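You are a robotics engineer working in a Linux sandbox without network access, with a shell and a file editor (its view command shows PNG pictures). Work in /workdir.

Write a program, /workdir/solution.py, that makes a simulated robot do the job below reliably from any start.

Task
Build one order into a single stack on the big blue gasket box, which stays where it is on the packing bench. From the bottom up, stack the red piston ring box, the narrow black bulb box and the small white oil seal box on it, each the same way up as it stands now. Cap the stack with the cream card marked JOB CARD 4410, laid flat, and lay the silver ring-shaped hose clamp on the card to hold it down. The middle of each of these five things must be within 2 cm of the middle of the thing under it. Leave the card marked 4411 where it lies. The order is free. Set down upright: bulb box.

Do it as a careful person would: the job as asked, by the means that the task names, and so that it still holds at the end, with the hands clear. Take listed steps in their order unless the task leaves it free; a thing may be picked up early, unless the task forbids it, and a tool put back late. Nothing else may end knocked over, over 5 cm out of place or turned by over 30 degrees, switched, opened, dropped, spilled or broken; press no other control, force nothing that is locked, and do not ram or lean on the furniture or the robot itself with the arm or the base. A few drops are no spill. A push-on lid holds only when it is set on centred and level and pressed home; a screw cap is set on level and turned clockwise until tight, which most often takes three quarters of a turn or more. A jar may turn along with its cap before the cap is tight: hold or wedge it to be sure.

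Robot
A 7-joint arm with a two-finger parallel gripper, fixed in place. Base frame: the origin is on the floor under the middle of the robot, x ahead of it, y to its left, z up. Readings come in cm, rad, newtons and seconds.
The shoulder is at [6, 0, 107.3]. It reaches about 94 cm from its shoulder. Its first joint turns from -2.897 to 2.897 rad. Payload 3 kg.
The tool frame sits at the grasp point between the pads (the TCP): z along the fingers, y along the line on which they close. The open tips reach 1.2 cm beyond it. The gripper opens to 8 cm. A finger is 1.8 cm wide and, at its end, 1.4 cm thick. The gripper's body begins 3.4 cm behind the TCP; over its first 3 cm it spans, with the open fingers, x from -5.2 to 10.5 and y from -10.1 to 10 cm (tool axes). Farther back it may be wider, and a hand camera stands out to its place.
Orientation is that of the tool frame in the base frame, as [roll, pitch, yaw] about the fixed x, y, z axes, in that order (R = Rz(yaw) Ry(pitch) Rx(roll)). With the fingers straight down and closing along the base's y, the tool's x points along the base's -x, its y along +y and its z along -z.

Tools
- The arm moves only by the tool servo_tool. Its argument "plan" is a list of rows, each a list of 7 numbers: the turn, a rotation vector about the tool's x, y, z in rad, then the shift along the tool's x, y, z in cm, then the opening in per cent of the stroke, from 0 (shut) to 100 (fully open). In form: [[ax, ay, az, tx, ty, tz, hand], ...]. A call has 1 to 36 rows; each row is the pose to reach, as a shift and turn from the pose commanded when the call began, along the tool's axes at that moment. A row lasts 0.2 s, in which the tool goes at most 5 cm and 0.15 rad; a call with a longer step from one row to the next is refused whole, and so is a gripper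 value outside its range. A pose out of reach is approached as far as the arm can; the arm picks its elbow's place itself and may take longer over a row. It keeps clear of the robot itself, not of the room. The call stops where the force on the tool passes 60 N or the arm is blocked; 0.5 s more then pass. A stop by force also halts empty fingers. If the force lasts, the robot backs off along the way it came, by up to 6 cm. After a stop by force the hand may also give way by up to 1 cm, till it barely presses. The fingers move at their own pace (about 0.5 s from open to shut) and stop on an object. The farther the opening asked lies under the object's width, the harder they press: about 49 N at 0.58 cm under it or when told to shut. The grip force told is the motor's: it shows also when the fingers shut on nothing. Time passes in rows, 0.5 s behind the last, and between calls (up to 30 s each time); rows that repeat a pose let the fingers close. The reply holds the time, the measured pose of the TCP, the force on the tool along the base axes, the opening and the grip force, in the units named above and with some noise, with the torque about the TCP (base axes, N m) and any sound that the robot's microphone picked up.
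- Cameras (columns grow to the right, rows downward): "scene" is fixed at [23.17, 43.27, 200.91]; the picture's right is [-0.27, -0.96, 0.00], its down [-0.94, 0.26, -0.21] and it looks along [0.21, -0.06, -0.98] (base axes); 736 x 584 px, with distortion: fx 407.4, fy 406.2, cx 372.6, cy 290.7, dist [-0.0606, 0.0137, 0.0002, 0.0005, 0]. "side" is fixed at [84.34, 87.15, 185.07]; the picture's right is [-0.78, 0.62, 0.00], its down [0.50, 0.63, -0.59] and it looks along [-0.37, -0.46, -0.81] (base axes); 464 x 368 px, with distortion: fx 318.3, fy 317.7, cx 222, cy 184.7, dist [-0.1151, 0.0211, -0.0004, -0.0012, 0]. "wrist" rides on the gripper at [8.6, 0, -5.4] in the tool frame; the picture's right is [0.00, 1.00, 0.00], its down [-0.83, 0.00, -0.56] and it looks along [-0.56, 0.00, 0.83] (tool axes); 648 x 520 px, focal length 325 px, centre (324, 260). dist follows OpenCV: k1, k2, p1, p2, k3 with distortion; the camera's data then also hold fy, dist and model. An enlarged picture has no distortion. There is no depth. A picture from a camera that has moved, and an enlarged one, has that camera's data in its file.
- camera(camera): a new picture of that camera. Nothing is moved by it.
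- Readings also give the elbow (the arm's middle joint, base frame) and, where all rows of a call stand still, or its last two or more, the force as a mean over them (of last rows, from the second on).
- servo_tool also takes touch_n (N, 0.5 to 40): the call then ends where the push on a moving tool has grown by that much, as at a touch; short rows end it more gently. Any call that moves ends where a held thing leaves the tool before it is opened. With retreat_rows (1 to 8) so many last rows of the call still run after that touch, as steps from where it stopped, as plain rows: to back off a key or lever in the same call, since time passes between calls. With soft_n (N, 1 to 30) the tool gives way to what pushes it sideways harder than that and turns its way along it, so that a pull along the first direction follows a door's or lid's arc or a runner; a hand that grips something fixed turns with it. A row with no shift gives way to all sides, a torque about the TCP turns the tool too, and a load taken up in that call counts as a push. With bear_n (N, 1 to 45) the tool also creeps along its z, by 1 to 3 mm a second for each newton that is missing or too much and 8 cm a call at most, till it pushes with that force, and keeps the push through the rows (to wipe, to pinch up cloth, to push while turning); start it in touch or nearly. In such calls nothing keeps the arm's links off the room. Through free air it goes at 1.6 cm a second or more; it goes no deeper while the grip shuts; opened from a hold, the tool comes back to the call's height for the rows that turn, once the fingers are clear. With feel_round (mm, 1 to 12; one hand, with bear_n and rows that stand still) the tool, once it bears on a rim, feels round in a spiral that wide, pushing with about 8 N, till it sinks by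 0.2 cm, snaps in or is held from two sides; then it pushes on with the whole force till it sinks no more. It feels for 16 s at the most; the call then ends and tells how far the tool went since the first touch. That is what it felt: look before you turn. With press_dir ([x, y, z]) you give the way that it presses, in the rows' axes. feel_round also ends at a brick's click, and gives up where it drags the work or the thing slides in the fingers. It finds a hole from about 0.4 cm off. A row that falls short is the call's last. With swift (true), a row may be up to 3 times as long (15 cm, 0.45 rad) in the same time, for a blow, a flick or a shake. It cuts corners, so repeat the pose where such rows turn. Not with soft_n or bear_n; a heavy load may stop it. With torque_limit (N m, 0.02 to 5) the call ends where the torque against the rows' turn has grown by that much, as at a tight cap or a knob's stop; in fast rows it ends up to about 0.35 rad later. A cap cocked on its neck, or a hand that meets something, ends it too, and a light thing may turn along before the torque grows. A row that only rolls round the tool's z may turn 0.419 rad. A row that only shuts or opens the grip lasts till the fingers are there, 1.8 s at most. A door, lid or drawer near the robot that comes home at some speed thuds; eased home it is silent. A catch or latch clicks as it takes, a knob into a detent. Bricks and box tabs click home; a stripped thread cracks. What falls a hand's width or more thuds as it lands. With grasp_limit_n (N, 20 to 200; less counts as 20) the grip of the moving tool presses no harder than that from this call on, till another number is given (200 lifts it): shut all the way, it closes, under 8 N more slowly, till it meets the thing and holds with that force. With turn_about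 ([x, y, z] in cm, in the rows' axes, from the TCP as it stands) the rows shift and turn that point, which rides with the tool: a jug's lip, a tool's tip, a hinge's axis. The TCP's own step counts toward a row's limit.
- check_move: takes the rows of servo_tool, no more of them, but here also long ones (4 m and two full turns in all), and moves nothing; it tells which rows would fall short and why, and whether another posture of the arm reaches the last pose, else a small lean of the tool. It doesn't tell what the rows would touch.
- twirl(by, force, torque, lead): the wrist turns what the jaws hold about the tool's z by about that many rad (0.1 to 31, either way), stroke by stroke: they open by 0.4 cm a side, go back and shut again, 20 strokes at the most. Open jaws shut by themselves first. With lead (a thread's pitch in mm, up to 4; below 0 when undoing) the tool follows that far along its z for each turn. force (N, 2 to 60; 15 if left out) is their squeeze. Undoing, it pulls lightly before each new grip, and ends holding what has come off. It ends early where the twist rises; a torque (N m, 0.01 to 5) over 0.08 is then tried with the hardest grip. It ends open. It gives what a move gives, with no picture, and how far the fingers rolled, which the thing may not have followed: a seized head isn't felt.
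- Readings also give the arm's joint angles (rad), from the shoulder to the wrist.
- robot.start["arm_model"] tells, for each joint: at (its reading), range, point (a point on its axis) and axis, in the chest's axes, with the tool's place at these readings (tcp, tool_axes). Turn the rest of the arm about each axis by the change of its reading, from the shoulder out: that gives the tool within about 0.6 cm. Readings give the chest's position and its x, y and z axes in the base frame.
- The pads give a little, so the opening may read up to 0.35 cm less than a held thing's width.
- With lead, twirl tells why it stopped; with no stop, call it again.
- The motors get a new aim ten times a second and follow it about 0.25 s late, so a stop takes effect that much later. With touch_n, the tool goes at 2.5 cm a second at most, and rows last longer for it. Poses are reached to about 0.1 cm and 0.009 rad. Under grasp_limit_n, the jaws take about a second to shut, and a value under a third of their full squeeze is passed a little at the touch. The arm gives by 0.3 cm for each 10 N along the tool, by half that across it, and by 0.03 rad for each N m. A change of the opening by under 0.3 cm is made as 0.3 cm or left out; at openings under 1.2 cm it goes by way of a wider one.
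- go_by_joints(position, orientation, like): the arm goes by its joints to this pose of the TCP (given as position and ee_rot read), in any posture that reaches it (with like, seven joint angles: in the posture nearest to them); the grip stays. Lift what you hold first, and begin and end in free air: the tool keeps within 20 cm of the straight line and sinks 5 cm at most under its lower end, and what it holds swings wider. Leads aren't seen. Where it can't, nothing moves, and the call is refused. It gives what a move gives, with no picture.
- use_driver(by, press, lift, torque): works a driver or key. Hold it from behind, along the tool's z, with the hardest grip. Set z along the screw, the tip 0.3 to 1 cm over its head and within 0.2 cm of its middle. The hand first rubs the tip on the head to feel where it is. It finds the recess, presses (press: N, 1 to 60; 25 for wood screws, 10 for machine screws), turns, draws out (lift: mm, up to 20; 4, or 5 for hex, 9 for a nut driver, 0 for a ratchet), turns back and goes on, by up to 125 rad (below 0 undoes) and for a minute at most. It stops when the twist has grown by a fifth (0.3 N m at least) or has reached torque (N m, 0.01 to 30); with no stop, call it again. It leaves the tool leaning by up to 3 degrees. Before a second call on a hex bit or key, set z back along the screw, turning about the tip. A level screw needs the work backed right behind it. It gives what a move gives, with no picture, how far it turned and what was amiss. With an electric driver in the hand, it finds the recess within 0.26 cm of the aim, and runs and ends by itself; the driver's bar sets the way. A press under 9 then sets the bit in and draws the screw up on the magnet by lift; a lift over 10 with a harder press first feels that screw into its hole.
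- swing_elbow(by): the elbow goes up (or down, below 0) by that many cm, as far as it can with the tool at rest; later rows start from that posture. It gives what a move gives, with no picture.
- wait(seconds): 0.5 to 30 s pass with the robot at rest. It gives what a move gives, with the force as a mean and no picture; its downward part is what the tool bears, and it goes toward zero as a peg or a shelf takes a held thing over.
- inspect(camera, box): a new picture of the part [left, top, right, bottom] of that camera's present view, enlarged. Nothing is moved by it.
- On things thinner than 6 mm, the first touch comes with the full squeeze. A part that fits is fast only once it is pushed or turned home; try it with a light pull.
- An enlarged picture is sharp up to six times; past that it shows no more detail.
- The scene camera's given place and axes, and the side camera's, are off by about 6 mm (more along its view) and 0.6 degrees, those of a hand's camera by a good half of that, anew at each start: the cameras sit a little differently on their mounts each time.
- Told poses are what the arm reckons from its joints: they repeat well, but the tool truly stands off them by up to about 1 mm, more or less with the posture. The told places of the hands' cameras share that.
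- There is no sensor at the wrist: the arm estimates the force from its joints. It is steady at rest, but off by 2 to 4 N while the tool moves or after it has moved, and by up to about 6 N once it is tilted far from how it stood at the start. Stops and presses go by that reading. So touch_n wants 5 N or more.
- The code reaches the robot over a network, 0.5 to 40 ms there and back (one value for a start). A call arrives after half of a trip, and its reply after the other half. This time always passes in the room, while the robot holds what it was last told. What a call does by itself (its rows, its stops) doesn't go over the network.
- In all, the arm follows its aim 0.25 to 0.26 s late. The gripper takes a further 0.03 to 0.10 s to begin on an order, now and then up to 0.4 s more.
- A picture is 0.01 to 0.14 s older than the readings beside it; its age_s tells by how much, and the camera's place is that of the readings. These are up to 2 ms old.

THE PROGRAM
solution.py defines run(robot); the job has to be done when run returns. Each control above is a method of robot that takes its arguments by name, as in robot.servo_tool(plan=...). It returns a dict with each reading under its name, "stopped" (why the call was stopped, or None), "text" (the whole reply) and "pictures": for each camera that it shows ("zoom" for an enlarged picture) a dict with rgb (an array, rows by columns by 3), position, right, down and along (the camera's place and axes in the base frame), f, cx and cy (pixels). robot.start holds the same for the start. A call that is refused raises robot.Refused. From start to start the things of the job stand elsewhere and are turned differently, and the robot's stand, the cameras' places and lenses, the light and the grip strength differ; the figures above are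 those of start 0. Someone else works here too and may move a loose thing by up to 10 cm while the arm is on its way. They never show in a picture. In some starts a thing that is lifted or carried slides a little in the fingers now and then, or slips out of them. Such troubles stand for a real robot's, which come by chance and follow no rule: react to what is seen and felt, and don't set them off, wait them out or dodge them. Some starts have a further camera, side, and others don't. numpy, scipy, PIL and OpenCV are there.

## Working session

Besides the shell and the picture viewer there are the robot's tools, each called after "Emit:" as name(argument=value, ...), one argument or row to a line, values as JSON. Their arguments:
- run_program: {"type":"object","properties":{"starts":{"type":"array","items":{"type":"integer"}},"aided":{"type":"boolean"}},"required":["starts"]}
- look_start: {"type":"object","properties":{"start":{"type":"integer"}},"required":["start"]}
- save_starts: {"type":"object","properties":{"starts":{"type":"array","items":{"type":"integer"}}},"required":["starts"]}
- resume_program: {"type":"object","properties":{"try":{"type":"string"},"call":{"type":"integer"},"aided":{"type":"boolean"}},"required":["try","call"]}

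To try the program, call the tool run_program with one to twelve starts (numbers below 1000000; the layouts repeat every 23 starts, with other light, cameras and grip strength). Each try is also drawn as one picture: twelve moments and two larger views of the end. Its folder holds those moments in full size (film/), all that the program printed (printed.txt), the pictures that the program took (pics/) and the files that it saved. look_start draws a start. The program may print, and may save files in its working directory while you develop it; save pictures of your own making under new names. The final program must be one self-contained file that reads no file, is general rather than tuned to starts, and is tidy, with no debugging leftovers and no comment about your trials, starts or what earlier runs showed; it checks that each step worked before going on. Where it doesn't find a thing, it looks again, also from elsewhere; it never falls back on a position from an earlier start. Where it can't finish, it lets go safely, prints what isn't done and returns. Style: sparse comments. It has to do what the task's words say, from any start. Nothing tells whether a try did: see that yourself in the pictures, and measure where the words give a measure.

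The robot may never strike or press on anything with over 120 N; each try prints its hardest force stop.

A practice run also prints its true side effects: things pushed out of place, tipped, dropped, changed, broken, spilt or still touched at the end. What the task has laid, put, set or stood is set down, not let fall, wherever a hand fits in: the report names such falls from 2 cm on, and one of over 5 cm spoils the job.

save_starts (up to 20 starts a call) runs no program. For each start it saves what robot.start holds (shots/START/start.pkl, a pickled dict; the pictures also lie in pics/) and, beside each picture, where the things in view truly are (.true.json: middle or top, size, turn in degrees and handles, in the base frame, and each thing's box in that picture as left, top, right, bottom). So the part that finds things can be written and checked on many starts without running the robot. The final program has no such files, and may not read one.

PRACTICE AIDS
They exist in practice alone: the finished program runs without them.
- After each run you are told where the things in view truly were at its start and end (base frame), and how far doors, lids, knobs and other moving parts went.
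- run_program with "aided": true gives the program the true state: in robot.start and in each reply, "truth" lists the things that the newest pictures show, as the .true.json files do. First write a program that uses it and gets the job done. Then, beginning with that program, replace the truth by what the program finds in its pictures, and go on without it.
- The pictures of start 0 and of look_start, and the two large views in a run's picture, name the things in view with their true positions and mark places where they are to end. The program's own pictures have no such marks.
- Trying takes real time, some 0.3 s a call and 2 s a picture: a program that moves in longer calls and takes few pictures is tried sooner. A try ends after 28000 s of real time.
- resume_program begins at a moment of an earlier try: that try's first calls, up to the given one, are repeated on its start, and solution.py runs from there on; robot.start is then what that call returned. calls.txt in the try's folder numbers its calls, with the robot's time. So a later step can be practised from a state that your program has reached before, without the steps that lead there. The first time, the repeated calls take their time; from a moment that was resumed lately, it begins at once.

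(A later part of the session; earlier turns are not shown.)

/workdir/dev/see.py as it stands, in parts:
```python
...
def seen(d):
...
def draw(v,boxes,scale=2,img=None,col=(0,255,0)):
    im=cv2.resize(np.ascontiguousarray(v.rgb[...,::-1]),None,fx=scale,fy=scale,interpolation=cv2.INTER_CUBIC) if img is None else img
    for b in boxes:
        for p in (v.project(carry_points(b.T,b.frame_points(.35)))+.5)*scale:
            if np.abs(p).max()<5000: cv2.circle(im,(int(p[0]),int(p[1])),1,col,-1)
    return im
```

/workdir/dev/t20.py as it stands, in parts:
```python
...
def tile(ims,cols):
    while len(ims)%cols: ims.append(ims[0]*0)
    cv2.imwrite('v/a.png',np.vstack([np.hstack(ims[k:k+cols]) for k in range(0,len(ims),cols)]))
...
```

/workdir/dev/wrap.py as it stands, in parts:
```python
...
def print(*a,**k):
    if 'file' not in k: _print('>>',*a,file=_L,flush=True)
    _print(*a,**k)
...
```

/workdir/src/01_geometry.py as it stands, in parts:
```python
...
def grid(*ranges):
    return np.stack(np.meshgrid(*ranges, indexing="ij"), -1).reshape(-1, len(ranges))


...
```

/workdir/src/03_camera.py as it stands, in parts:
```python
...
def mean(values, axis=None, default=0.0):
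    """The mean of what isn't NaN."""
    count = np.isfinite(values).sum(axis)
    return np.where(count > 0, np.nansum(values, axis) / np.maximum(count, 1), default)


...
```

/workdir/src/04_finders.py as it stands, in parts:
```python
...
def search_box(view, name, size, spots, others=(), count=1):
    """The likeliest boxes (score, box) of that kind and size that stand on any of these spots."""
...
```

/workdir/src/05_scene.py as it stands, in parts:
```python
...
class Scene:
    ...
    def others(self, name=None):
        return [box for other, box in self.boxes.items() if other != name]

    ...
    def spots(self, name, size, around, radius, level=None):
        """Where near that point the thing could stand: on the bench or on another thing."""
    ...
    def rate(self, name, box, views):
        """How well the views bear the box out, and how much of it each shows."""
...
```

```bash
cd /workdir && cat dev/wrap.py dev/build.sh dev/dev.sh dev/lg.sh dev/see.py dev/t20.py dev/t21.py dev/exp.py dev/load.py dev/mont.py; ls; ls runs | tail -30; df -h /workdir | tail -1
```

```text
# dev harness: runs the sources with logging (log.txt, views.pkl)
import glob,pickle,time,traceback,warnings
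warnings.filterwarnings('ignore')
for _f in sorted(glob.glob('/workdir/src/0*.py')): exec(compile(open(_f).read(),_f,'exec'))
np.set_printoptions(precision=2,suppress=True,linewidth=200)
_NAMES={'piston ring box':RED,'gasket set box':BLUE,'bulb box':BULB,'oil seal box':SEAL,'job card':CARD,'hose clamp':CLAMP}
_L=open('log.txt','w'); _V=[]; _N=[0]; _T={}; _C=[None]
def log(*a): print(*a,file=_L,flush=True)
class Spy:
    def __init__(s,r): s.r=r; s.start=r.start; s.Refused=r.Refused; s.last=None
    def __getattr__(s,k):
        def f(**kw):
            _N[0]+=1; o=getattr(s.r,k)(**kw); s.last=o
            if k in('servo_tool','go_by_joints'):
                tt=[f"T{t['centre']} y{t['yaw']:.0f} t{t['tilt']}" for t in o.get('truth',[]) if _NAMES.get(t['name'])==_C[0]][:1] if k=='servo_tool' else []
                ex={a:b for a,b in kw.items() if a not in('plan','position','orientation','like','press_dir')}
                log(f'   #{_N[0]} {k[:5]} t={o["clock"]:.0f} n={len(kw.get("plan",[]))} p={np.array(o["position"])} F={np.array(o["force"]).round(0)} w={o["width"]:.2f} g={o["grasp_force"]:.0f}',*tt,*[f'{a[:5]}={b}' for a,b in ex.items()],('STOP '+str(o['stopped']).replace('the force on the tool changed by as much as was asked','touch').split('; the commanded')[0]) if o['stopped'] else '',*[l for l in o['text'].split('\n') if 'sound' in l.lower() or 'heard' in l.lower()])
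            if k=='check_move' and 'would fall short' in o: log('   check:',o['text'][:300])
            if k=='camera' and 'truth' in o:
                _T.clear()
                for t in o['truth']:
                    n=_NAMES.get(t['name'])
                    if n: _T.setdefault(n,t)
            return o
        return f
def _trace(cls,name):
    g=getattr(cls,name)
    def f(self,*a,**k):
        log(name,*[x for x in a if isinstance(x,str)])
        if name in('stack','park'): _C[0]=a[0]
        return g(self,*a,**k)
    setattr(cls,name,f)
for _n in ('stack','shove','centre','take','carry','let_go','locate','last_look','park','recover','nudge','stand_up','put_back'):
    if hasattr(Job,_n): _trace(Job,_n)
_ch=Job.choose
def _choose(self,options,*a,**k):
    t=time.time(); r=_ch(self,options,*a,**k)
    if len(options) and len(options[0][1])>2: log(f'   choose {len(options)} -> {len(r)}',r and f'cost {r[0][0]:.2f} (least {min(o[0] for o in options):.2f}) q {r[0][3]}',f'{time.time()-t:.1f}s')
    return r
Job.choose=_choose
_vw=Scene.view
def _view(self,*a,**k):
    pic=self.arm.picture; box=[]
    self.arm.picture=lambda c:(box.append(pic(c)),box[-1])[1]
    v=_vw(self,*a,**k); del self.arm.picture
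    p=dict(box[0]); p['rgb']=cv2.imencode('.png',p['rgb'])[1]
    _V.append(dict(n=_N[0],pic=p,tool=self.arm.pose,width=self.arm.width,mount=self.mount,bench=vars(self.bench).copy(),boxes={n:(b.T,b.size) for n,b in self.boxes.items()},truth=dict(_T),wood=v.wood))
    log(f'   #{_N[0]} view'); return v
Scene.view=_view
_be=Scene.best
def _best(self,name,views,*a,**k):
    b=_be(self,name,views,*a,**k); t=_T.get(name)
    if len(views)==1:
        e=None if b is None or not t else b.middle-t['centre']+(.4*heading(np.radians(t['yaw'])) if name==CLAMP else 0)
        if b is None or (e is not None and np.linalg.norm(e)>.3): log('   SEE',name,'NONE' if b is None else f'{b.middle} yaw {np.degrees(b.yaw):.0f} err {e}','truth',t and (t['centre'],t['yaw'],t['tilt']))
    return b
Scene.best=_best
_print=print
def print(*a,**k):
    if 'file' not in k: _print('>>',*a,file=_L,flush=True)
    _print(*a,**k)
_run=run
def run(robot):
    t=time.process_time()
    try: _run(Spy(robot))
    except Exception: log(traceback.format_exc()); _print(traceback.format_exc()[-700:])
    finally: pickle.dump(_V,open('seen.pkl','wb')); log('cpu',round(time.process_time()-t))
#!/bin/bash
# builds the self-contained solution.py from src/
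cd /workdir
python - <<'P'
import glob
open('solution.py','w').write('\n\n\n'.join(open(f).read().strip('\n') for f in sorted(glob.glob('src/0*.py')))+'\n')
P
python -m py_compile solution.py && wc -l solution.py
#!/bin/bash
echo "exec(open('/workdir/dev/wrap.py').read())" > /workdir/solution.py
#!/bin/bash
# lg.sh run from_pattern count [skip]
sed -n "/$2/,\$p" /workdir/runs/$1/log.txt | sed 's/  */ /g; s/\[ /[/g; s/ \]/]/g; s/\. / /g; s/\.\]/]/g; s/, /,/g; s/ servo//; s/ t=[0-9]*//; s/stopped in //' | grep -v "go_by\|view$" | tail -n +$((${4:-0}+1)) | head -$3 | cut -c1-160
# usage: exec; S=seen('runs/019_start0'); v,sc,tr=S(108)
exec(open('/workdir/dev/load.py').read())
def seen(d):
    L={r['n']:r for r in pickle.load(open(d+'/seen.pkl','rb'))}
    def get(n):
        r=L[n]; p=dict(r['pic'])
        p['rgb']=cv2.imdecode(p['rgb'],1) if not isinstance(p['rgb'],int) else cv2.imread(sorted(glob.glob(f'{d}/pics/*_wrist.png'))[1+list(L).index(n)])[...,::-1]
        v=View(p,r['tool'],r['width'],r['mount']); v.wood=r['wood']; v.rgb=p['rgb']; v.tool=r['tool']; v.width=r['width']
        sc=Scene(None,Bench(**r['bench'])); sc.boxes={k:Box(*b) for k,b in r['boxes'].items()}; sc.mount=r['mount']
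        return v,sc,r['truth']
    get.ns=list(L); return get
def tbox(t): return Box(flat(t['centre'],np.radians(t['yaw'])),t['size'])
def draw(v,boxes,scale=2,img=None,col=(0,255,0)):
    im=cv2.resize(np.ascontiguousarray(v.rgb[...,::-1]),None,fx=scale,fy=scale,interpolation=cv2.INTER_CUBIC) if img is None else img
    for b in boxes:
        for p in (v.project(carry_points(b.T,b.frame_points(.35)))+.5)*scale:
            if np.abs(p).max()<5000: cv2.circle(im,(int(p[0]),int(p[1])),1,col,-1)
    return im
exec(open('/workdir/dev/see.py').read())
def oncard(pats):
    for d in sorted(x for p in pats for x in glob.glob('runs/'+p)):
        if not os.path.exists(d+'/seen.pkl'): continue
        S=seen(d)
        for n in S.ns[6:]:
            v,sc,tr=S(n)
            if CLAMP in sc.boxes and CLAMP in tr and sc.boxes[CLAMP].foot>sc.bench.z+10 and not ('021' in d and n>205):
                t=tbox(tr[CLAMP]); yield d,n,v,sc,t.middle-.4*heading(t.yaw)
def tile(ims,cols):
    while len(ims)%cols: ims.append(ims[0]*0)
    cv2.imwrite('v/a.png',np.vstack([np.hstack(ims[k:k+cols]) for k in range(0,len(ims),cols)]))
def ortho(v,c,r=4,n=320):
    g=grid(np.linspace(-r,r,n),np.linspace(-r,r,n),(0,)).reshape(n,n,3)+c
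    return (np.exp(np.nan_to_num(v.at(g)))-12).clip(0,255).astype(np.uint8)[...,::-1].copy()
# offline planning check on all layouts
exec(open('/workdir/dev/load.py').read())
import warnings; warnings.filterwarnings('ignore')
class Fake:
    def __init__(s,st): s.start=st
def job(k):
    st=pickle.load(open(f'shots/{k}/start.pkl','rb')); J=Job.__new__(Job); J.arm=Arm(Fake(st)); J.kinematics=Kinematics(st); J.shoulder=J.kinematics.shoulder
    B=truth_boxes(json.load(open(f'shots/{k}/pics/000_scene.true.json'))['things']); c=B[CARD]
    f=c.yaw+np.pi/2; f+=np.pi*(heading(f)@c.middle<0); b=Bench(f,c.middle@heading(f)-16,c.middle[2]-.03); s=b.side(c.middle)
    for n in B: B[n]=Box(flat([*B[n].middle[:2],b.z+SIZES[n][2]/2],B[n].yaw),SIZES[n])
    if CLAMP in B: B[CLAMP].T[:3,3]-=.4*heading(B[CLAMP].yaw)
    B[OTHER_CARD]=Box(shifted(B[CARD].T,17*b.left),SIZES[CARD]); B[CARTON]=Box(flat(b.at(37.95,s-33,6.5),f),SIZES[CARTON])
    J.bench=b; J.scene=Scene(J.arm,b); J.scene.boxes=B; J.scene.clutter=[Box(flat(b.at(29,s-75,2),f),(10,14,4))]; J.held=None
    return J
def lean(T): return round(float(np.arccos(-T[2,2].clip(-1,1))),2)
if __name__=='__main__':
  for k in range(23):
    J=job(k); o=[]
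    for n in (RED,CARD):
        if n not in J.scene.boxes: o.append('missing'); continue
        if n==CARD:
            for m in (RED,BULB,SEAL): J.scene.boxes.pop(m,0)
            if J.in_the_way(CLAMP): J.scene.boxes.pop(CLAMP); o.append('park')
        t=time.time(); op=J.ways_out(n); r=J.choose([(c,[J.aloft(p[0]),*p],d) for c,p,d in op])
        o.append(f"{n[:4]} "+(f"{r[0][0]:.1f} {r[0][2]} l{lean(r[0][1][1])} n{len(r[0][1])}" if r else 'NONE')+f" {time.time()-t:.0f}s")
    print(k,*o,sep=' | ',flush=True)
import glob,warnings
warnings.filterwarnings('ignore')
for _f in sorted(glob.glob('/workdir/src/0[1-6]*.py')): exec(compile(open(_f).read(),_f,'exec'))
np.set_printoptions(precision=2,suppress=True,linewidth=200)
def tru(robot,name):
    for cam in ('wrist','scene'):
        for t in robot.camera(camera=cam)['truth']:
            if t['name']==name: return t
def tb(robot,name):
    t=tru(robot,name); b=Box(flat(t['centre'],np.radians(t['yaw'])),t['size']); b.tilt=t['tilt']; return b
import glob,pickle,time,json,sys,os
for f in sorted(glob.glob('/workdir/src/0[1-9]*.py')): exec(compile(open(f).read(),f,'exec'))
np.set_printoptions(precision=2,suppress=True,linewidth=170)
lay=pickle.load(open('/workdir/dev/lay.pkl','rb'))
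NAMES={'piston ring box':RED,'gasket set box':BLUE,'bulb box':BULB,'oil seal box':SEAL,'job card':CARD,'hose clamp':CLAMP,'shipping box':CARTON}
def truth_boxes(tr):
    out={}
    for t in tr:
        n=NAMES.get(t['name'])
        if n==CARD and n in out: n=OTHER_CARD
        if n and 'size' in t: out[n]=Box(flat(t['centre'],np.radians(t['yaw'])),t['size'])
    return out
def start_pic(d,cam):
    p=json.load(open(f'{d}/pics/000_{cam}.json')); p['rgb']=cv2.imread(f'{d}/pics/000_{cam}.png')[...,::-1]; return p
def dataset(pat='runs/00[789]*'):
    for d in sorted(glob.glob(pat)):
        vs,tr=pickle.load(open(d+'/views.pkl','rb')); B=truth_boxes(tr)
        m,f,e,z=pickle.load(open(d+'/cal.pkl','rb')); V=[]
        for tag,p,T,w in vs:
            v=View(p,T,w); v.T=v.told@m; v.tag=tag; v.rgb=p['rgb']; V.append(v)
        yield d,V,B,Bench(f,e,z)
import sys,cv2,numpy as np,glob
# mont.py dir cols width name...
d,cols,w=sys.argv[1],int(sys.argv[2]),int(sys.argv[3]); ims=[]
for n in sys.argv[4:]:
    for f in sorted(glob.glob(f'{d}/{n}*.png')):
        im=cv2.resize(cv2.imread(f),(w,w*4//5),interpolation=cv2.INTER_AREA); cv2.putText(im,f.split('/')[-1][:-4],(4,14),0,.45,(0,255,255),1); ims.append(im)
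while len(ims)%cols: ims.append(ims[0]*0)
cv2.imwrite('/workdir/v/a.png',np.vstack([np.hstack(ims[i:i+cols]) for i in range(0,len(ims),cols)]))
dev
pics
runs
shots
solution.py
src
start0
v
009_start0
010_start0
011_start0
012_start0
013_start0
014_start0
015_start1
016_start0
017_start0
018_start0
019_start0
020_start0
021_start0
022_start1
022_start2
022_start3
022_start4
022_start5
022_start6
022_start7
022_start9
023_start1
024_start1
025_start1
026_start6
027_start1
028_start1
029_start6
030_start1
031_start1
/dev/vda        252G  2.2G   79G   3% /
```

```bash
cd /workdir && dev/dev.sh && cat solution.py && python dev/mont.py shots/10/pics 2 736 000_scene 000_side 000_wrist
```

```text
exec(open('/workdir/dev/wrap.py').read())
```

Emit:
run_program(
  starts=[1,4,5],
  aided=true,
)

```text
start 1: the program ran to its end; ended at 362 s after 222 calls; force stops 0; side effects: none; picture: runs/032_start1/film.png
truly, at the start (base frame, cm): piston ring box middle [66.0, 23.3, 88.7], turned -102.0 degrees; gasket set box middle [58.2, 40.4, 89.0], turned 48.0 degrees; bulb box middle [53.7, 58.5, 91.2], turned 34.0 degrees; oil seal box middle [47.1, 49.7, 88.7], turned 123.0 degrees; job card middle [30.8, 73.9, 87.3], turned -48.0 degrees; hose clamp middle [35.4, 81.3, 87.8], turned 176.0 degrees
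truly, at the end (base frame, cm): piston ring box middle [58.5, 41.6, 92.2], turned -112.0 degrees; gasket set box middle [58.2, 40.4, 89.0], turned 48.0 degrees; bulb box middle [58.5, 41.5, 97.7], turned 34.0 degrees; oil seal box middle [58.5, 41.5, 103.2], turned 153.0 degrees; job card middle [58.5, 41.6, 104.8], turned -50.0 degrees; hose clamp middle [58.1, 41.6, 105.4], turned 176.0 degrees; shipping box middle [69.2, 64.0, 93.7], turned -48.0 degrees
truly, parts that move: label printer print button slides from 0 (shut) to 6 (open) mm: -0 at the start, -0 to -0 on the way, -0 at the end; packing bench top centre drawer slides from 0 (shut) to 400 (open) mm: 0 at the start, 0 to 0 on the way, 0 at the end; packing bench middle centre drawer slides from 0 (shut) to 400 (open) mm: 0 at the start, 0 to 0 on the way, 0 at the end; label printer lid turns from 0 (shut) to 95 (open) degrees: -0 at the start, -0 to -0 on the way, -0 at the end; packing bench bottom centre drawer slides from 0 (shut) to 400 (open) mm: 0 at the start, 0 to 0 on the way, 0 at the end; packing bench top left drawer slides from 0 (shut) to 400 (open) mm: 0 at the start, 0 to 0 on the way, 0 at the end; packing bench middle left drawer slides from 0 (shut) to 400 (open) mm: 0 at the start, 0 to 0 on the way, 0 at the end; bottom right small parts cabinet drawer slides from 0 (shut) to 125 (open) mm: 0 at the start, 0 to 0 on the way, 0 at the end
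Trying again: the job card 4410 is no longer where it was.
Not done: []

start 4: the program ran to its end; ended at 135 s after 91 calls; force stops 0; side effects: none; picture: runs/032_start4/film.png
truly, at the start (base frame, cm): piston ring box middle [75.3, 4.9, 90.1], turned 91.0 degrees; gasket set box middle [68.0, 26.4, 90.4], turned 132.0 degrees; bulb box middle [38.5, 50.0, 92.6], turned -33.0 degrees; oil seal box middle [49.7, 44.0, 90.1], turned 61.0 degrees; job card middle [33.7, 61.4, 88.7], turned -48.0 degrees; hose clamp middle [24.7, 51.0, 89.2], turned 10.0 degrees
truly, at the end (base frame, cm): piston ring box middle [69.7, 28.3, 93.6], turned 51.0 degrees; gasket set box middle [68.0, 26.4, 90.4], turned 132.0 degrees; bulb box middle [38.5, 50.0, 92.6], turned -33.0 degrees; oil seal box middle [49.7, 44.0, 90.1], turned 61.0 degrees; job card middle [33.7, 61.4, 88.7], turned -48.0 degrees; hose clamp middle [24.7, 51.0, 89.2], turned 10.0 degrees; shipping box middle [72.2, 52.0, 95.1], turned -48.0 degrees; label printer lid middle [110.1, 29.7, 103.3], turned to -0.0 degrees (shut 0.0, open 95.0)
truly, parts that move: label printer print button slides from 0 (shut) to 6 (open) mm: -0 at the start, -0 to -0 on the way, -0 at the end; packing bench top centre drawer slides from 0 (shut) to 400 (open) mm: 0 at the start, 0 to 0 on the way, 0 at the end; packing bench middle centre drawer slides from 0 (shut) to 400 (open) mm: 0 at the start, 0 to 0 on the way, 0 at the end; label printer lid turns from 0 (shut) to 95 (open) degrees: -0 at the start, -0 to -0 on the way, -0 at the end; packing bench bottom centre drawer slides from 0 (shut) to 400 (open) mm: 0 at the start, 0 to 0 on the way, 0 at the end
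Trying again: no way to slide the piston ring box.
Trying again: no way to slide the piston ring box.
Trying again: no way to slide the piston ring box.
Trying again: no way to slide the piston ring box.
Trying again: no way to slide the piston ring box.
Trying again: no way to slide the piston ring box.
Not done: ['piston ring box', 'bulb box', 'oil seal box', 'job card 4410', 'hose clamp']

start 5: the program ran to its end; ended at 244 s after 151 calls; force stops 0; side effects: none; picture: runs/032_start5/film.png
truly, at the start (base frame, cm): piston ring box middle [79.9, 13.9, 88.8], turned 84.0 degrees; gasket set box middle [61.5, 41.1, 89.0], turned -84.0 degrees; bulb box middle [12.5, 73.7, 91.3], turned 110.0 degrees; oil seal box middle [44.0, 59.6, 88.8], turned -50.0 degrees; job card middle [27.1, 75.6, 87.3], turned -42.0 degrees; hose clamp middle [36.4, 78.6, 87.9], turned -85.0 degrees
truly, at the end (base frame, cm): piston ring box middle [62.1, 42.1, 92.3], turned 66.0 degrees; gasket set box middle [61.6, 41.1, 89.0], turned -84.0 degrees; bulb box middle [62.0, 42.2, 97.8], turned 110.0 degrees; oil seal box middle [44.0, 59.6, 88.8], turned -50.0 degrees; job card middle [27.1, 75.6, 87.3], turned -42.0 degrees; hose clamp middle [36.4, 78.6, 87.9], turned -85.0 degrees; shipping box middle [66.4, 70.1, 93.8], turned -42.0 degrees
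truly, parts that move: label printer print button slides from 0 (shut) to 6 (open) mm: -0 at the start, -0 to -0 on the way, -0 at the end; packing bench top centre drawer slides from 0 (shut) to 400 (open) mm: 0 at the start, 0 to 0 on the way, 0 at the end; label printer lid turns from 0 (shut) to 95 (open) degrees: -0 at the start, -0 to -0 on the way, -0 at the end; packing bench middle centre drawer slides from 0 (shut) to 400 (open) mm: 0 at the start, 0 to 0 on the way, 0 at the end; packing bench top right drawer slides from 0 (shut) to 400 (open) mm: 0 at the start, 0 to 0 on the way, 0 at the end; packing bench top left drawer slides from 0 (shut) to 400 (open) mm: 0 at the start, 0 to 0 on the way, 0 at the end; packing bench middle left drawer slides from 0 (shut) to 400 (open) mm: 0 at the start, 0 to 0 on the way, 0 at the end
Trying again: the oil seal box is no longer where it was.
Trying again: the oil seal box is no longer where it was.
Trying again: the oil seal box is no longer where it was.
Trying again: the oil seal box is no longer where it was.
Trying again: the oil seal box is no longer where it was.
Not done: ['oil seal box', 'job card 4410', 'hose clamp']
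```

```bash
cd /workdir && dev/lg.sh 032_start4 "stack pist" 60; echo ------; dev/lg.sh 032_start1 "^carry" 22; echo -----;  dev/lg.sh 032_start5 "^carry" 22
```

```text
stack piston ring box
locate piston ring box
 choose 32 -> 24 cost 0.48 (least 0.07) q [-0.96 0.37 0.58 2.36 1.88 1.22 -1.2] 0.1s
 choose 32 -> 24 cost 0.53 (least 0.11) q [-0.64 0.38 0.22 2.25 1.89 1.31 -1.12] 0.1s
shove piston ring box
 choose 848 -> 24 cost 0.90 (least 0.64) q [0.09 0.25 0.06 1.5 0.06 1.38 -1.45] 0.2s
 #32 n=8 p=[75.16 11.39 96.87] F=[0 -0 2] w=5.98 g=0 T[75.3,4.9,90.1] y91 t0 
last_look piston ring box
 #34 n=6 p=[75.16 11.41 92.66] F=[-1 0 2] w=5.98 g=0 T[75.3,4.9,90.1] y91 t0 touch=10 
 #35 n=8 p=[75.18 11.43 91.4] F=[0 1 1] w=5.98 g=0 T[75.3,4.9,90.1] y91 t0 touch=6 
 #36 n=25 p=[76.48 2.95 91.45] F=[1 1 2] w=5.98 g=0 T[71.3,-1.6,90.1] y55 t0 touch=25 
 #37 n=7 p=[76.43 2.95 96.45] F=[0 1 0] w=5.98 g=0 T[71.3,-1.6,90.1] y55 t0 
locate piston ring box
 #38 n=9 p=[70.18 2.73 116.68] F=[-0 -1 0] w=5.98 g=0 T[71.3,-1.6,90.1] y55 t0 
 choose 28 -> 23 cost 0.35 (least 0.02) q [-0.55 0.48 0.07 2.09 1.67 1.47 -1.01] 0.1s
take piston ring box
 choose 28 -> 14 cost 0.40 (least 0.02) q [-0.58 -0 0.1 2.02 1.64 1.43 -0.46] 0.2s
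 #45 n=11 p=[65.94 -9.13 96.23] F=[0 -3 4] w=6.60 g=0 T[71.3,-1.6,90.1] y55 t0 
last_look piston ring box
 #47 n=5 p=[65.8 -9.17 90.36] F=[1 -3 3] w=6.60 g=0 T[71.3,-1.6,90.1] y55 t0 
 #48 n=12 p=[68.73 -5.06 90.29] F=[0 -4 3] w=6.60 g=0 T[71.3,-1.6,90.1] y55 t0 touch=6 
 #49 n=7 p=[68.72 -5.08 90.27] F=[1 -4 3] w=2.94 g=39 T[71.3,-1.5,90.2] y55 t1 grasp=38 
carry
 choose 8 -> 5 cost 0.36 (least 0.29) q [-0.36 0.63 -0.03 2.01 1.79 1.47 -1.08] 0.0s
 #51 n=5 p=[68.7 -5.09 94.26] F=[0 -3 1] w=2.94 g=40 T[71.3,-1.6,94.2] y55 t1 
 #52 n=19 p=[67.95 26.47 102.85] F=[0 -1 0] w=2.94 g=39 T[69.8,28.6,99.5] y51 t49 
 #53 n=21 p=[68.06 26.35 100.19] F=[1 -0 1] w=2.94 g=39 T[69.9,28.6,96.9] y51 t49 touch=6 STOP row 20: touch
let_go
 #54 n=5 p=[68.01 26.37 100.2] F=[-0 -1 1] w=8.00 g=0 T[69.5,28.1,96.0] y51 t31 
 #55 n=24 p=[66.01 23.91 95.95] F=[0 -0 -0] w=8.00 g=0 T[69.7,28.3,93.6] y51 t0 
 #56 n=3 p=[64.39 22.05 101.34] F=[1 -1 0] w=8.00 g=0 T[69.7,28.3,93.6] y51 t0 
locate piston ring box
 #57 n=8 p=[64.42 21.99 120.47] F=[1 -1 1] w=8.00 g=0 T[69.7,28.3,93.6] y51 t0 
stack piston ring box
locate piston ring box
centre piston ring box
shove piston ring box
>> Trying again: no way to slide the piston ring box.
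recover
 #66 n=5 p=[72.55 22.04 121.31] F=[0 -1 0] w=8.00 g=0 T[69.7,28.3,93.6] y51 t0 
stack piston ring box
locate piston ring box
centre piston ring box
shove piston ring box
>> Trying again: no way to slide the piston ring box.
recover
 #71 n=5 p=[72.51 22.12 121.27] F=[-1 -2 2] w=8.00 g=0 T[69.7,28.3,93.6] y51 t0 
stack piston ring box
locate piston ring box
centre piston ring box
shove piston ring box
>> Trying again: no way to slide the piston ring box.
recover
 #76 n=5 p=[72.5 22.09 121.33] F=[-1 -1 2] w=8.00 g=0 T[69.7,28.3,93.6] y51 t0 
stack piston ring box
locate piston ring box
centre piston ring box
shove piston ring box
>> Trying again: no way to slide the piston ring box.
recover
------
carry
 choose 17 -> 8 cost 0.31 (least 0.29) q [-0.24 0.59 0.1 2.15 1.71 1.45 -1.18] 0.1s
 #51 n=5 p=[62.71 11.33 92.85] F=[1 -5 -3] w=2.92 g=41 T[64.2,15.7,92.8] y-109 t1 
 #52 n=18 p=[58.15 40.16 101.33] F=[0 -3 -2] w=2.92 g=41 T[59.2,43.0,98.0] y-112 t50 
 #53 n=21 p=[58.14 40.21 98.88] F=[0 -2 1] w=2.92 g=41 T[59.2,43.1,95.5] y-112 t50 touch=6 STOP row 20: touch
let_go
 #54 n=5 p=[58.16 40.17 98.83] F=[-0 -2 -0] w=7.99 g=0 T[58.7,42.0,94.8] y-112 t34 
 #55 n=24 p=[57.01 37.43 94.54] F=[1 -2 -0] w=7.99 g=0 T[58.5,41.6,92.2] y-112 t0 
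 #56 n=3 p=[55.95 35.08 99.84] F=[1 -1 0] w=7.99 g=0 T[58.5,41.6,92.2] y-112 t0 
locate piston ring box
 #57 n=8 p=[55.82 35.07 119.06] F=[-0 -1 -0] w=7.99 g=0 T[58.5,41.6,92.2] y-112 t0 
stack bulb box
locate bulb box
take bulb box
 choose 10 -> 10 cost 1.02 (least 0.73) q [0.93 0.24 -0.01 1.73 -0.27 0.67 0.49] 0.1s
 #68 n=7 p=[50.9 56.36 99.71] F=[-0 -1 0] w=6.22 g=0 T[53.7,58.5,91.2] y34 t0 
last_look bulb box
 #70 n=2 p=[50.92 56.34 99.73] F=[1 -1 0] w=6.22 g=0 T[53.7,58.5,91.2] y34 t0 
 #71 n=15 p=[53.77 58.31 93.86] F=[0 -3 1] w=6.22 g=0 T[53.7,58.5,91.2] y34 t0 touch=6 
 #72 n=3 p=[53.74 58.35 93.87] F=[0 -2 1] w=4.88 g=0 T[53.7,58.5,91.2] y34 t0 grasp=20 
 #73 n=2 p=[53.74 58.35 93.87] F=[0 -2 1] w=4.48 g=0 T[53.7,58.5,91.2] y34 t0 
 #74 n=3 p=[53.73 58.35 93.87] F=[0 -2 1] w=4.18 g=0 T[53.7,58.5,91.2] y34 t0 
-----
carry
 choose 17 -> 9 cost 0.57 (least 0.29) q [-0.27 0.8 0.15 1.75 1.82 1.28 -1.03] 0.1s
 #51 n=5 p=[76.45 7.18 93] F=[0 0 -4] w=2.85 g=29 T[78.7,11.1,92.9] y63 t1 
 #52 n=21 p=[61.31 41.16 101.41] F=[1 0 -2] w=2.85 g=29 T[62.8,43.8,97.9] y65 t50 
 #53 n=21 p=[61.18 41.19 98.92] F=[3 0 3] w=2.85 g=29 T[62.6,43.8,95.5] y66 t49 touch=6 STOP row 20: touch
let_go
 #54 n=5 p=[61.17 41.18 98.89] F=[2 -0 1] w=7.99 g=0 T[62.2,42.8,94.8] y66 t34 
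 #55 n=24 p=[60.22 38.26 94.61] F=[-1 1 -0] w=7.99 g=0 T[62.1,42.1,92.3] y66 t0 
 #56 n=4 p=[58.69 36.05 100.05] F=[-0 -0 0] w=7.99 g=0 T[62.1,42.1,92.3] y66 t0 
locate piston ring box
 #57 n=8 p=[58.76 36.06 119.15] F=[0 0 -0] w=7.99 g=0 T[62.1,42.1,92.3] y66 t0 
stack bulb box
locate bulb box
take bulb box
 choose 64 -> 18 cost 0.30 (least 0.00) q [1.49 0.46 -0.01 1.21 0 1.47 -2.01] 0.1s
 #68 n=7 p=[12.48 73.71 99.81] F=[0 -1 -0] w=7.40 g=0 T[12.5,73.7,91.3] y110 t0 
last_look bulb box
 #70 n=2 p=[12.44 73.71 99.86] F=[-1 -2 1] w=7.40 g=0 T[12.5,73.7,91.3] y110 t0 
 #71 n=15 p=[12.48 73.75 93.35] F=[-1 -1 1] w=7.40 g=0 T[12.5,73.7,91.3] y110 t0 touch=6 
 #72 n=3 p=[12.47 73.73 93.36] F=[-2 -2 -0] w=5.88 g=0 T[12.5,73.7,91.3] y110 t0 grasp=20 
 #73 n=2 p=[12.48 73.73 93.36] F=[-2 -2 -1] w=5.59 g=0 T[12.5,73.7,91.3] y110 t0 
 #74 n=3 p=[12.48 73.72 93.36] F=[-2 -2 -1] w=5.29 g=0 T[12.5,73.7,91.3] y110 t0 
```

```bash
cd /workdir; dev/lg.sh 032_start5 "stack oil" 14; echo; dev/lg.sh 032_start1 "stack job" 150 | cut -c1-130; grep -n "view$" runs/032_start5/log.txt | tail -12
```

```text
stack oil seal box
locate oil seal box
take oil seal box
 choose 21 -> 20 cost 0.31 (least 0.00) q [0.94 0.29 0.08 1.47 -0.02 1.38 0.32] 0.1s
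 #108 n=9 p=[43.92 59.76 94.83] F=[-2 -1 2] w=7.99 g=0 T[44.0,59.6,88.8] y-50 t0 
last_look oil seal box
 SEE oil seal box NONE truth ([44.0,59.6,88.8],-50.0,0)
>> Trying again: the oil seal box is no longer where it was.
recover
 #110 n=6 p=[43.9 59.71 98.85] F=[-0 1 -1] w=7.99 g=0 T[44.0,59.6,88.8] y-50 t0 
stack oil seal box
locate oil seal box
 #111 n=8 p=[41.26 55.38 115.31] F=[1 -1 0] w=7.99 g=0 T[44.0,59.6,88.8] y-50 t0 
take oil seal box

stack job card 4410
locate job card 4410
park hose clamp
locate hose clamp
take hose clamp
 choose 90 -> 6 cost 2.41 (least 0.07) q [1.53 0.63 -0.28 1.15 -0.47 0.99 -2] 0.3s
 #141 n=9 p=[32.76 79.9 92.9] F=[1 -2 1] w=6.47 g=0 T[35.4,81.3,87.8] y176 t0 
last_look hose clamp
 #143 n=2 p=[32.71 79.95 92.99] F=[1 -1 1] w=6.47 g=0 T[35.4,81.3,87.8] y176 t0 
 #144 n=12 p=[35.96 81.2 88.72] F=[-0 -1 1] w=6.47 g=0 T[35.4,81.3,87.8] y176 t0 touch=6 
 #145 n=7 p=[35.97 81.2 88.71] F=[-0 -1 1] w=3.85 g=24 T[35.4,81.3,87.9] y176 t0 grasp=24 
carry
 choose 10 -> 9 cost 0.95 (least 0.08) q [1.39 1.16 -0.2 0.87 -0.55 0.77 -1.84] 0.0s
 #147 n=4 p=[35.94 81.24 91.22] F=[-0 -2 -0] w=3.85 g=24 T[35.4,81.3,90.3] y176 t0 
 #148 n=17 p=[40.68 47.7 91.18] F=[-1 -1 1] w=3.85 g=24 T[40.2,47.8,90.3] y176 t0 
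 #149 n=18 p=[40.81 47.79 88.75] F=[-1 -0 2] w=3.85 g=24 T[40.3,47.9,87.9] y176 t0 touch=6 
let_go
 #150 n=5 p=[40.74 47.86 88.75] F=[-0 1 4] w=6.33 g=0 T[40.3,47.9,87.9] y176 t0 
 #151 n=8 p=[37.22 46.34 93.25] F=[1 -0 1] w=6.36 g=0 T[40.3,47.9,87.9] y176 t0 
locate job card 4410
 #152 n=9 p=[37.29 46.44 115.3] F=[-0 -3 -0] w=6.36 g=0 T[40.3,47.9,87.9] y176 t0 
 choose 120 -> 24 cost 1.94 (least 1.60) q [1.68 0.29 -0.02 2.51 -1.89 1.45 -1.89] 0.1s
 choose 120 -> 24 cost 1.09 (least 0.78) q [1.77 0.49 0.03 2.17 -1.77 1.48 -2.05] 0.1s
shove job card 4410
 choose 848 -> 33 cost 2.27 (least 1.25) q [1.21 0.69 0.04 0.9 -0.13 1.38 -2.61] 0.3s
 #159 n=9 p=[34.68 77.06 92.33] F=[0 -0 1] w=3.00 g=0 T[40.3,47.9,87.9] y176 t0 
last_look job card 4410
 SEE job card 4410 NONE truth ([30.8,73.9,87.3],-48.0,0)
>> Trying again: the job card 4410 is no longer where it was.
recover
 #161 n=5 p=[34.1 76.57 96.34] F=[1 -1 -1] w=3.00 g=0 T[40.3,47.9,87.9] y176 t0 
stack job card 4410
locate job card 4410
 #162 n=8 p=[32.54 71.98 115.25] F=[0 -1 0] w=3.00 g=0 T[30.8,73.9,87.3] y-48 t0 
 choose 120 -> 24 cost 1.94 (least 1.61) q [1.68 0.29 -0.02 2.51 -1.89 1.45 -1.89] 0.1s
 choose 120 -> 24 cost 1.09 (least 0.78) q [1.77 0.49 0.03 2.17 -1.77 1.48 -2.05] 0.1s
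shove job card 4410
 choose 848 -> 33 cost 2.27 (least 1.25) q [1.21 0.69 0.04 0.9 -0.13 1.38 -2.62] 0.3s
 #169 n=9 p=[34.67 77.06 92.44] F=[0 -1 1] w=3.00 g=0 T[30.8,73.9,87.3] y-48 t0 
last_look job card 4410
 #171 n=4 p=[34.62 77.21 89.76] F=[1 -1 0] w=3.00 g=0 T[30.8,73.9,87.3] y-48 t0 touch=10 
 #172 n=11 p=[34.7 77.27 88.58] F=[-0 -2 0] w=3.00 g=0 T[30.8,73.9,87.3] y-48 t0 touch=6 STOP row 9: touch
 #173 n=36 p=[31.52 75.27 88.58] F=[7 9 12] w=3.00 g=0 T[29.1,71.4,87.3] y-34 t0 bear_=12 
 #174 n=36 p=[28.34 70.39 88.57] F=[3 4 11] w=3.00 g=0 T[26.3,66.5,87.3] y-31 t0 bear_=12 
 #175 n=36 p=[25.89 66.15 88.57] F=[7 5 11] w=3.00 g=1 T[23.8,62.2,87.3] y-30 t0 bear_=12 
 #176 n=10 p=[24.91 65.69 88.57] F=[12 6 12] w=3.03 g=3 T[23.6,61.2,87.3] y-24 t0 bear_=12 
 #177 n=6 p=[24.49 65.36 92.67] F=[0 -1 -1] w=3.00 g=0 T[23.5,60.8,87.3] y-22 t0 
locate job card 4410
 #178 n=9 p=[24.41 65.41 115.32] F=[0 -1 0] w=3.00 g=0 T[23.5,60.8,87.3] y-22 t0 
 choose 28 -> 24 cost 0.32 (least 0.00) q [1.76 0.53 0.04 2.1 -1.67 1.53 -2.08] 0.1s
take job card 4410
 choose 28 -> 19 cost 0.30 (least 0.00) q [1.72 -0.02 0.07 2.07 -1.62 1.47 -2.65] 0.2s
 #185 n=12 p=[13.07 58.53 93.31] F=[2 -1 -0] w=3.29 g=0 T[23.5,60.8,87.3] y-22 t0 
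last_look job card 4410
 #187 n=5 p=[13.17 58.59 87.39] F=[0 -1 -0] w=3.29 g=0 T[23.5,60.8,87.3] y-22 t0 
 #188 n=12 p=[17.99 60.17 87.39] F=[-0 -2 -1] w=3.29 g=0 T[23.5,60.8,87.3] y-22 t0 touch=6 
 #189 n=7 p=[17.99 60.17 87.37] F=[1 -2 0] w=0.07 g=41 T[23.6,60.8,87.4] y-22 t1 grasp=24 
carry
 choose 68 -> 12 cost 0.38 (least 0.20) q [1.37 0.72 0.35 2.02 -1.91 1.66 -2.04] 0.1s
 #191 n=6 p=[17.91 60.15 91.41] F=[1 -2 -0] w=0.07 g=40 T[23.5,60.8,91.5] y-22 t1 
 #192 n=25 p=[53.35 43.76 107.58] F=[0 0 -0] w=0.07 g=40 T[58.5,41.7,107.7] y-50 t1 
 #193 n=12 p=[53.29 43.69 104.92] F=[-0 -0 1] w=0.07 g=40 T[58.5,41.6,105.0] y-50 t0 touch=6 
let_go
 #194 n=5 p=[53.3 43.69 104.92] F=[-0 -0 1] w=2.37 g=0 T[58.5,41.6,104.8] y-50 t0 
 #195 n=9 p=[48.34 44.49 105.05] F=[1 -1 2] w=2.37 g=0 T[58.5,41.6,104.8] y-50 t0 
locate job card 4410
 #196 n=8 p=[48.4 44.42 124.17] F=[0 0 -1] w=2.37 g=0 T[58.5,41.6,104.8] y-50 t0 
stack hose clamp
locate hose clamp
take hose clamp
 choose 110 -> 24 cost 0.09 (least 0.00) q [0.29 0.11 0.68 1.75 -0.07 1.31 -2.15] 0.1s
 #207 n=9 p=[40.71 47.69 92.88] F=[1 0 -1] w=6.25 g=0 T[40.3,47.9,87.9] y176 t0 
last_look hose clamp
 #209 n=2 p=[40.84 47.8 92.88] F=[0 -0 -0] w=6.25 g=0 T[40.3,47.9,87.9] y176 t0 
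 #210 n=10 p=[40.78 47.69 88.58] F=[0 -0 0] w=6.25 g=0 T[40.3,47.9,87.9] y176 t0 touch=6 
 #211 n=7 p=[40.82 47.7 88.63] F=[1 -1 -0] w=3.89 g=23 T[40.3,47.8,87.9] y176 t0 grasp=24 
carry
 choose 16 -> 11 cost 0.08 (least 0.07) q [0.39 0.45 0.57 2.05 -0.36 0.74 -1.96] 0.1s
 #213 n=6 p=[40.8 47.71 92.57] F=[-1 -1 -0] w=3.89 g=22 T[40.3,47.8,91.8] y176 t0 
 #214 n=17 p=[58.65 41.48 108.71] F=[0 -1 -0] w=3.89 g=23 T[58.1,41.6,107.9] y176 t0 
 #215 n=18 p=[58.58 41.56 106.16] F=[0 -0 -0] w=3.89 g=23 T[58.1,41.6,105.4] y176 t0 touch=6 
let_go
 #216 n=5 p=[58.58 41.56 106.16] F=[0 -0 -0] w=6.25 g=0 T[58.1,41.6,105.4] y176 t0 
 #217 n=8 p=[58.53 41.55 112.15] F=[-0 -0 -2] w=6.25 g=0 T[58.1,41.6,105.4] y176 t0 
locate hose clamp
 #218 n=4 p=[57.55 40.78 115.27] F=[0 -1 1] w=6.25 g=0 T[58.1,41.6,105.4] y176 t0 
>> Not done: []
cpu 36
66:   #69 view
99:   #101 view
103:   #105 view
109:   #109 view
118:   #115 view
124:   #119 view
133:   #125 view
139:   #129 view
148:   #135 view
154:   #139 view
163:   #145 view
169:   #149 view
```

```bash
cd /workdir && cat > dev/t22.py <<'E'
exec(open('/workdir/dev/t20.py').read())
ims=[]
for d,n,name in (('032_start5',109,SEAL),('032_start5',105,SEAL),('032_start1',160,CARD),('032_start1',170,CARD)):
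    v,sc,tr=seen('runs/'+d)(n); b=sc.boxes[name]
    print(d,n,sc.rate(name,b,[v]),v.wood, mean(v.at(b.middle+grid((-2,0,2),(-2,0,2),(b.size[2]/2,))),0)-v.wood,[(round(s,2),x.middle-b.middle) for s,x in search_box(v,name,b.size,sc.spots(name,b.size,b.middle,1.8,b.foot),sc.others(name),2)])
    ims.append(draw(v,[b],1))
tile(ims,2)
E
python dev/t22.py
```

```text
032_start5 109 (np.float64(0.2911487617843004), array([1.])) [4.96 4.76 4.49] [0.12 0.25 0.38] [(np.float64(0.34), array([-0.17, -0.19,  0.  ])), (np.float64(0.19), array([-1.25, -1.55,  0.  ]))]
032_start5 105 (np.float64(0.8254965820108688), array([1.])) [5.04 4.86 4.59] [0.27 0.43 0.63] [(np.float64(0.93), array([-0.12, -0.1 ,  0.  ])), (np.float64(0.18), array([-0.68, -0.91,  0.  ]))]
032_start1 160 (np.float64(0.13289449505443998), array([0.36])) [4.97 4.81 4.59] [0.46 0.58 0.68] [(np.float64(0.42), array([0.07, 0.19, 0.  ])), (np.float64(0.02), array([-1.89, -1.92,  0.  ]))]
032_start1 170 (np.float64(0.17905805501162575), array([0.38])) [5.05 4.89 4.67] [0.44 0.56 0.66] [(np.float64(0.53), array([0.12, 0.11, 0.  ])), (np.float64(0.05), array([-0.82, -0.72,  0.  ]))]
```

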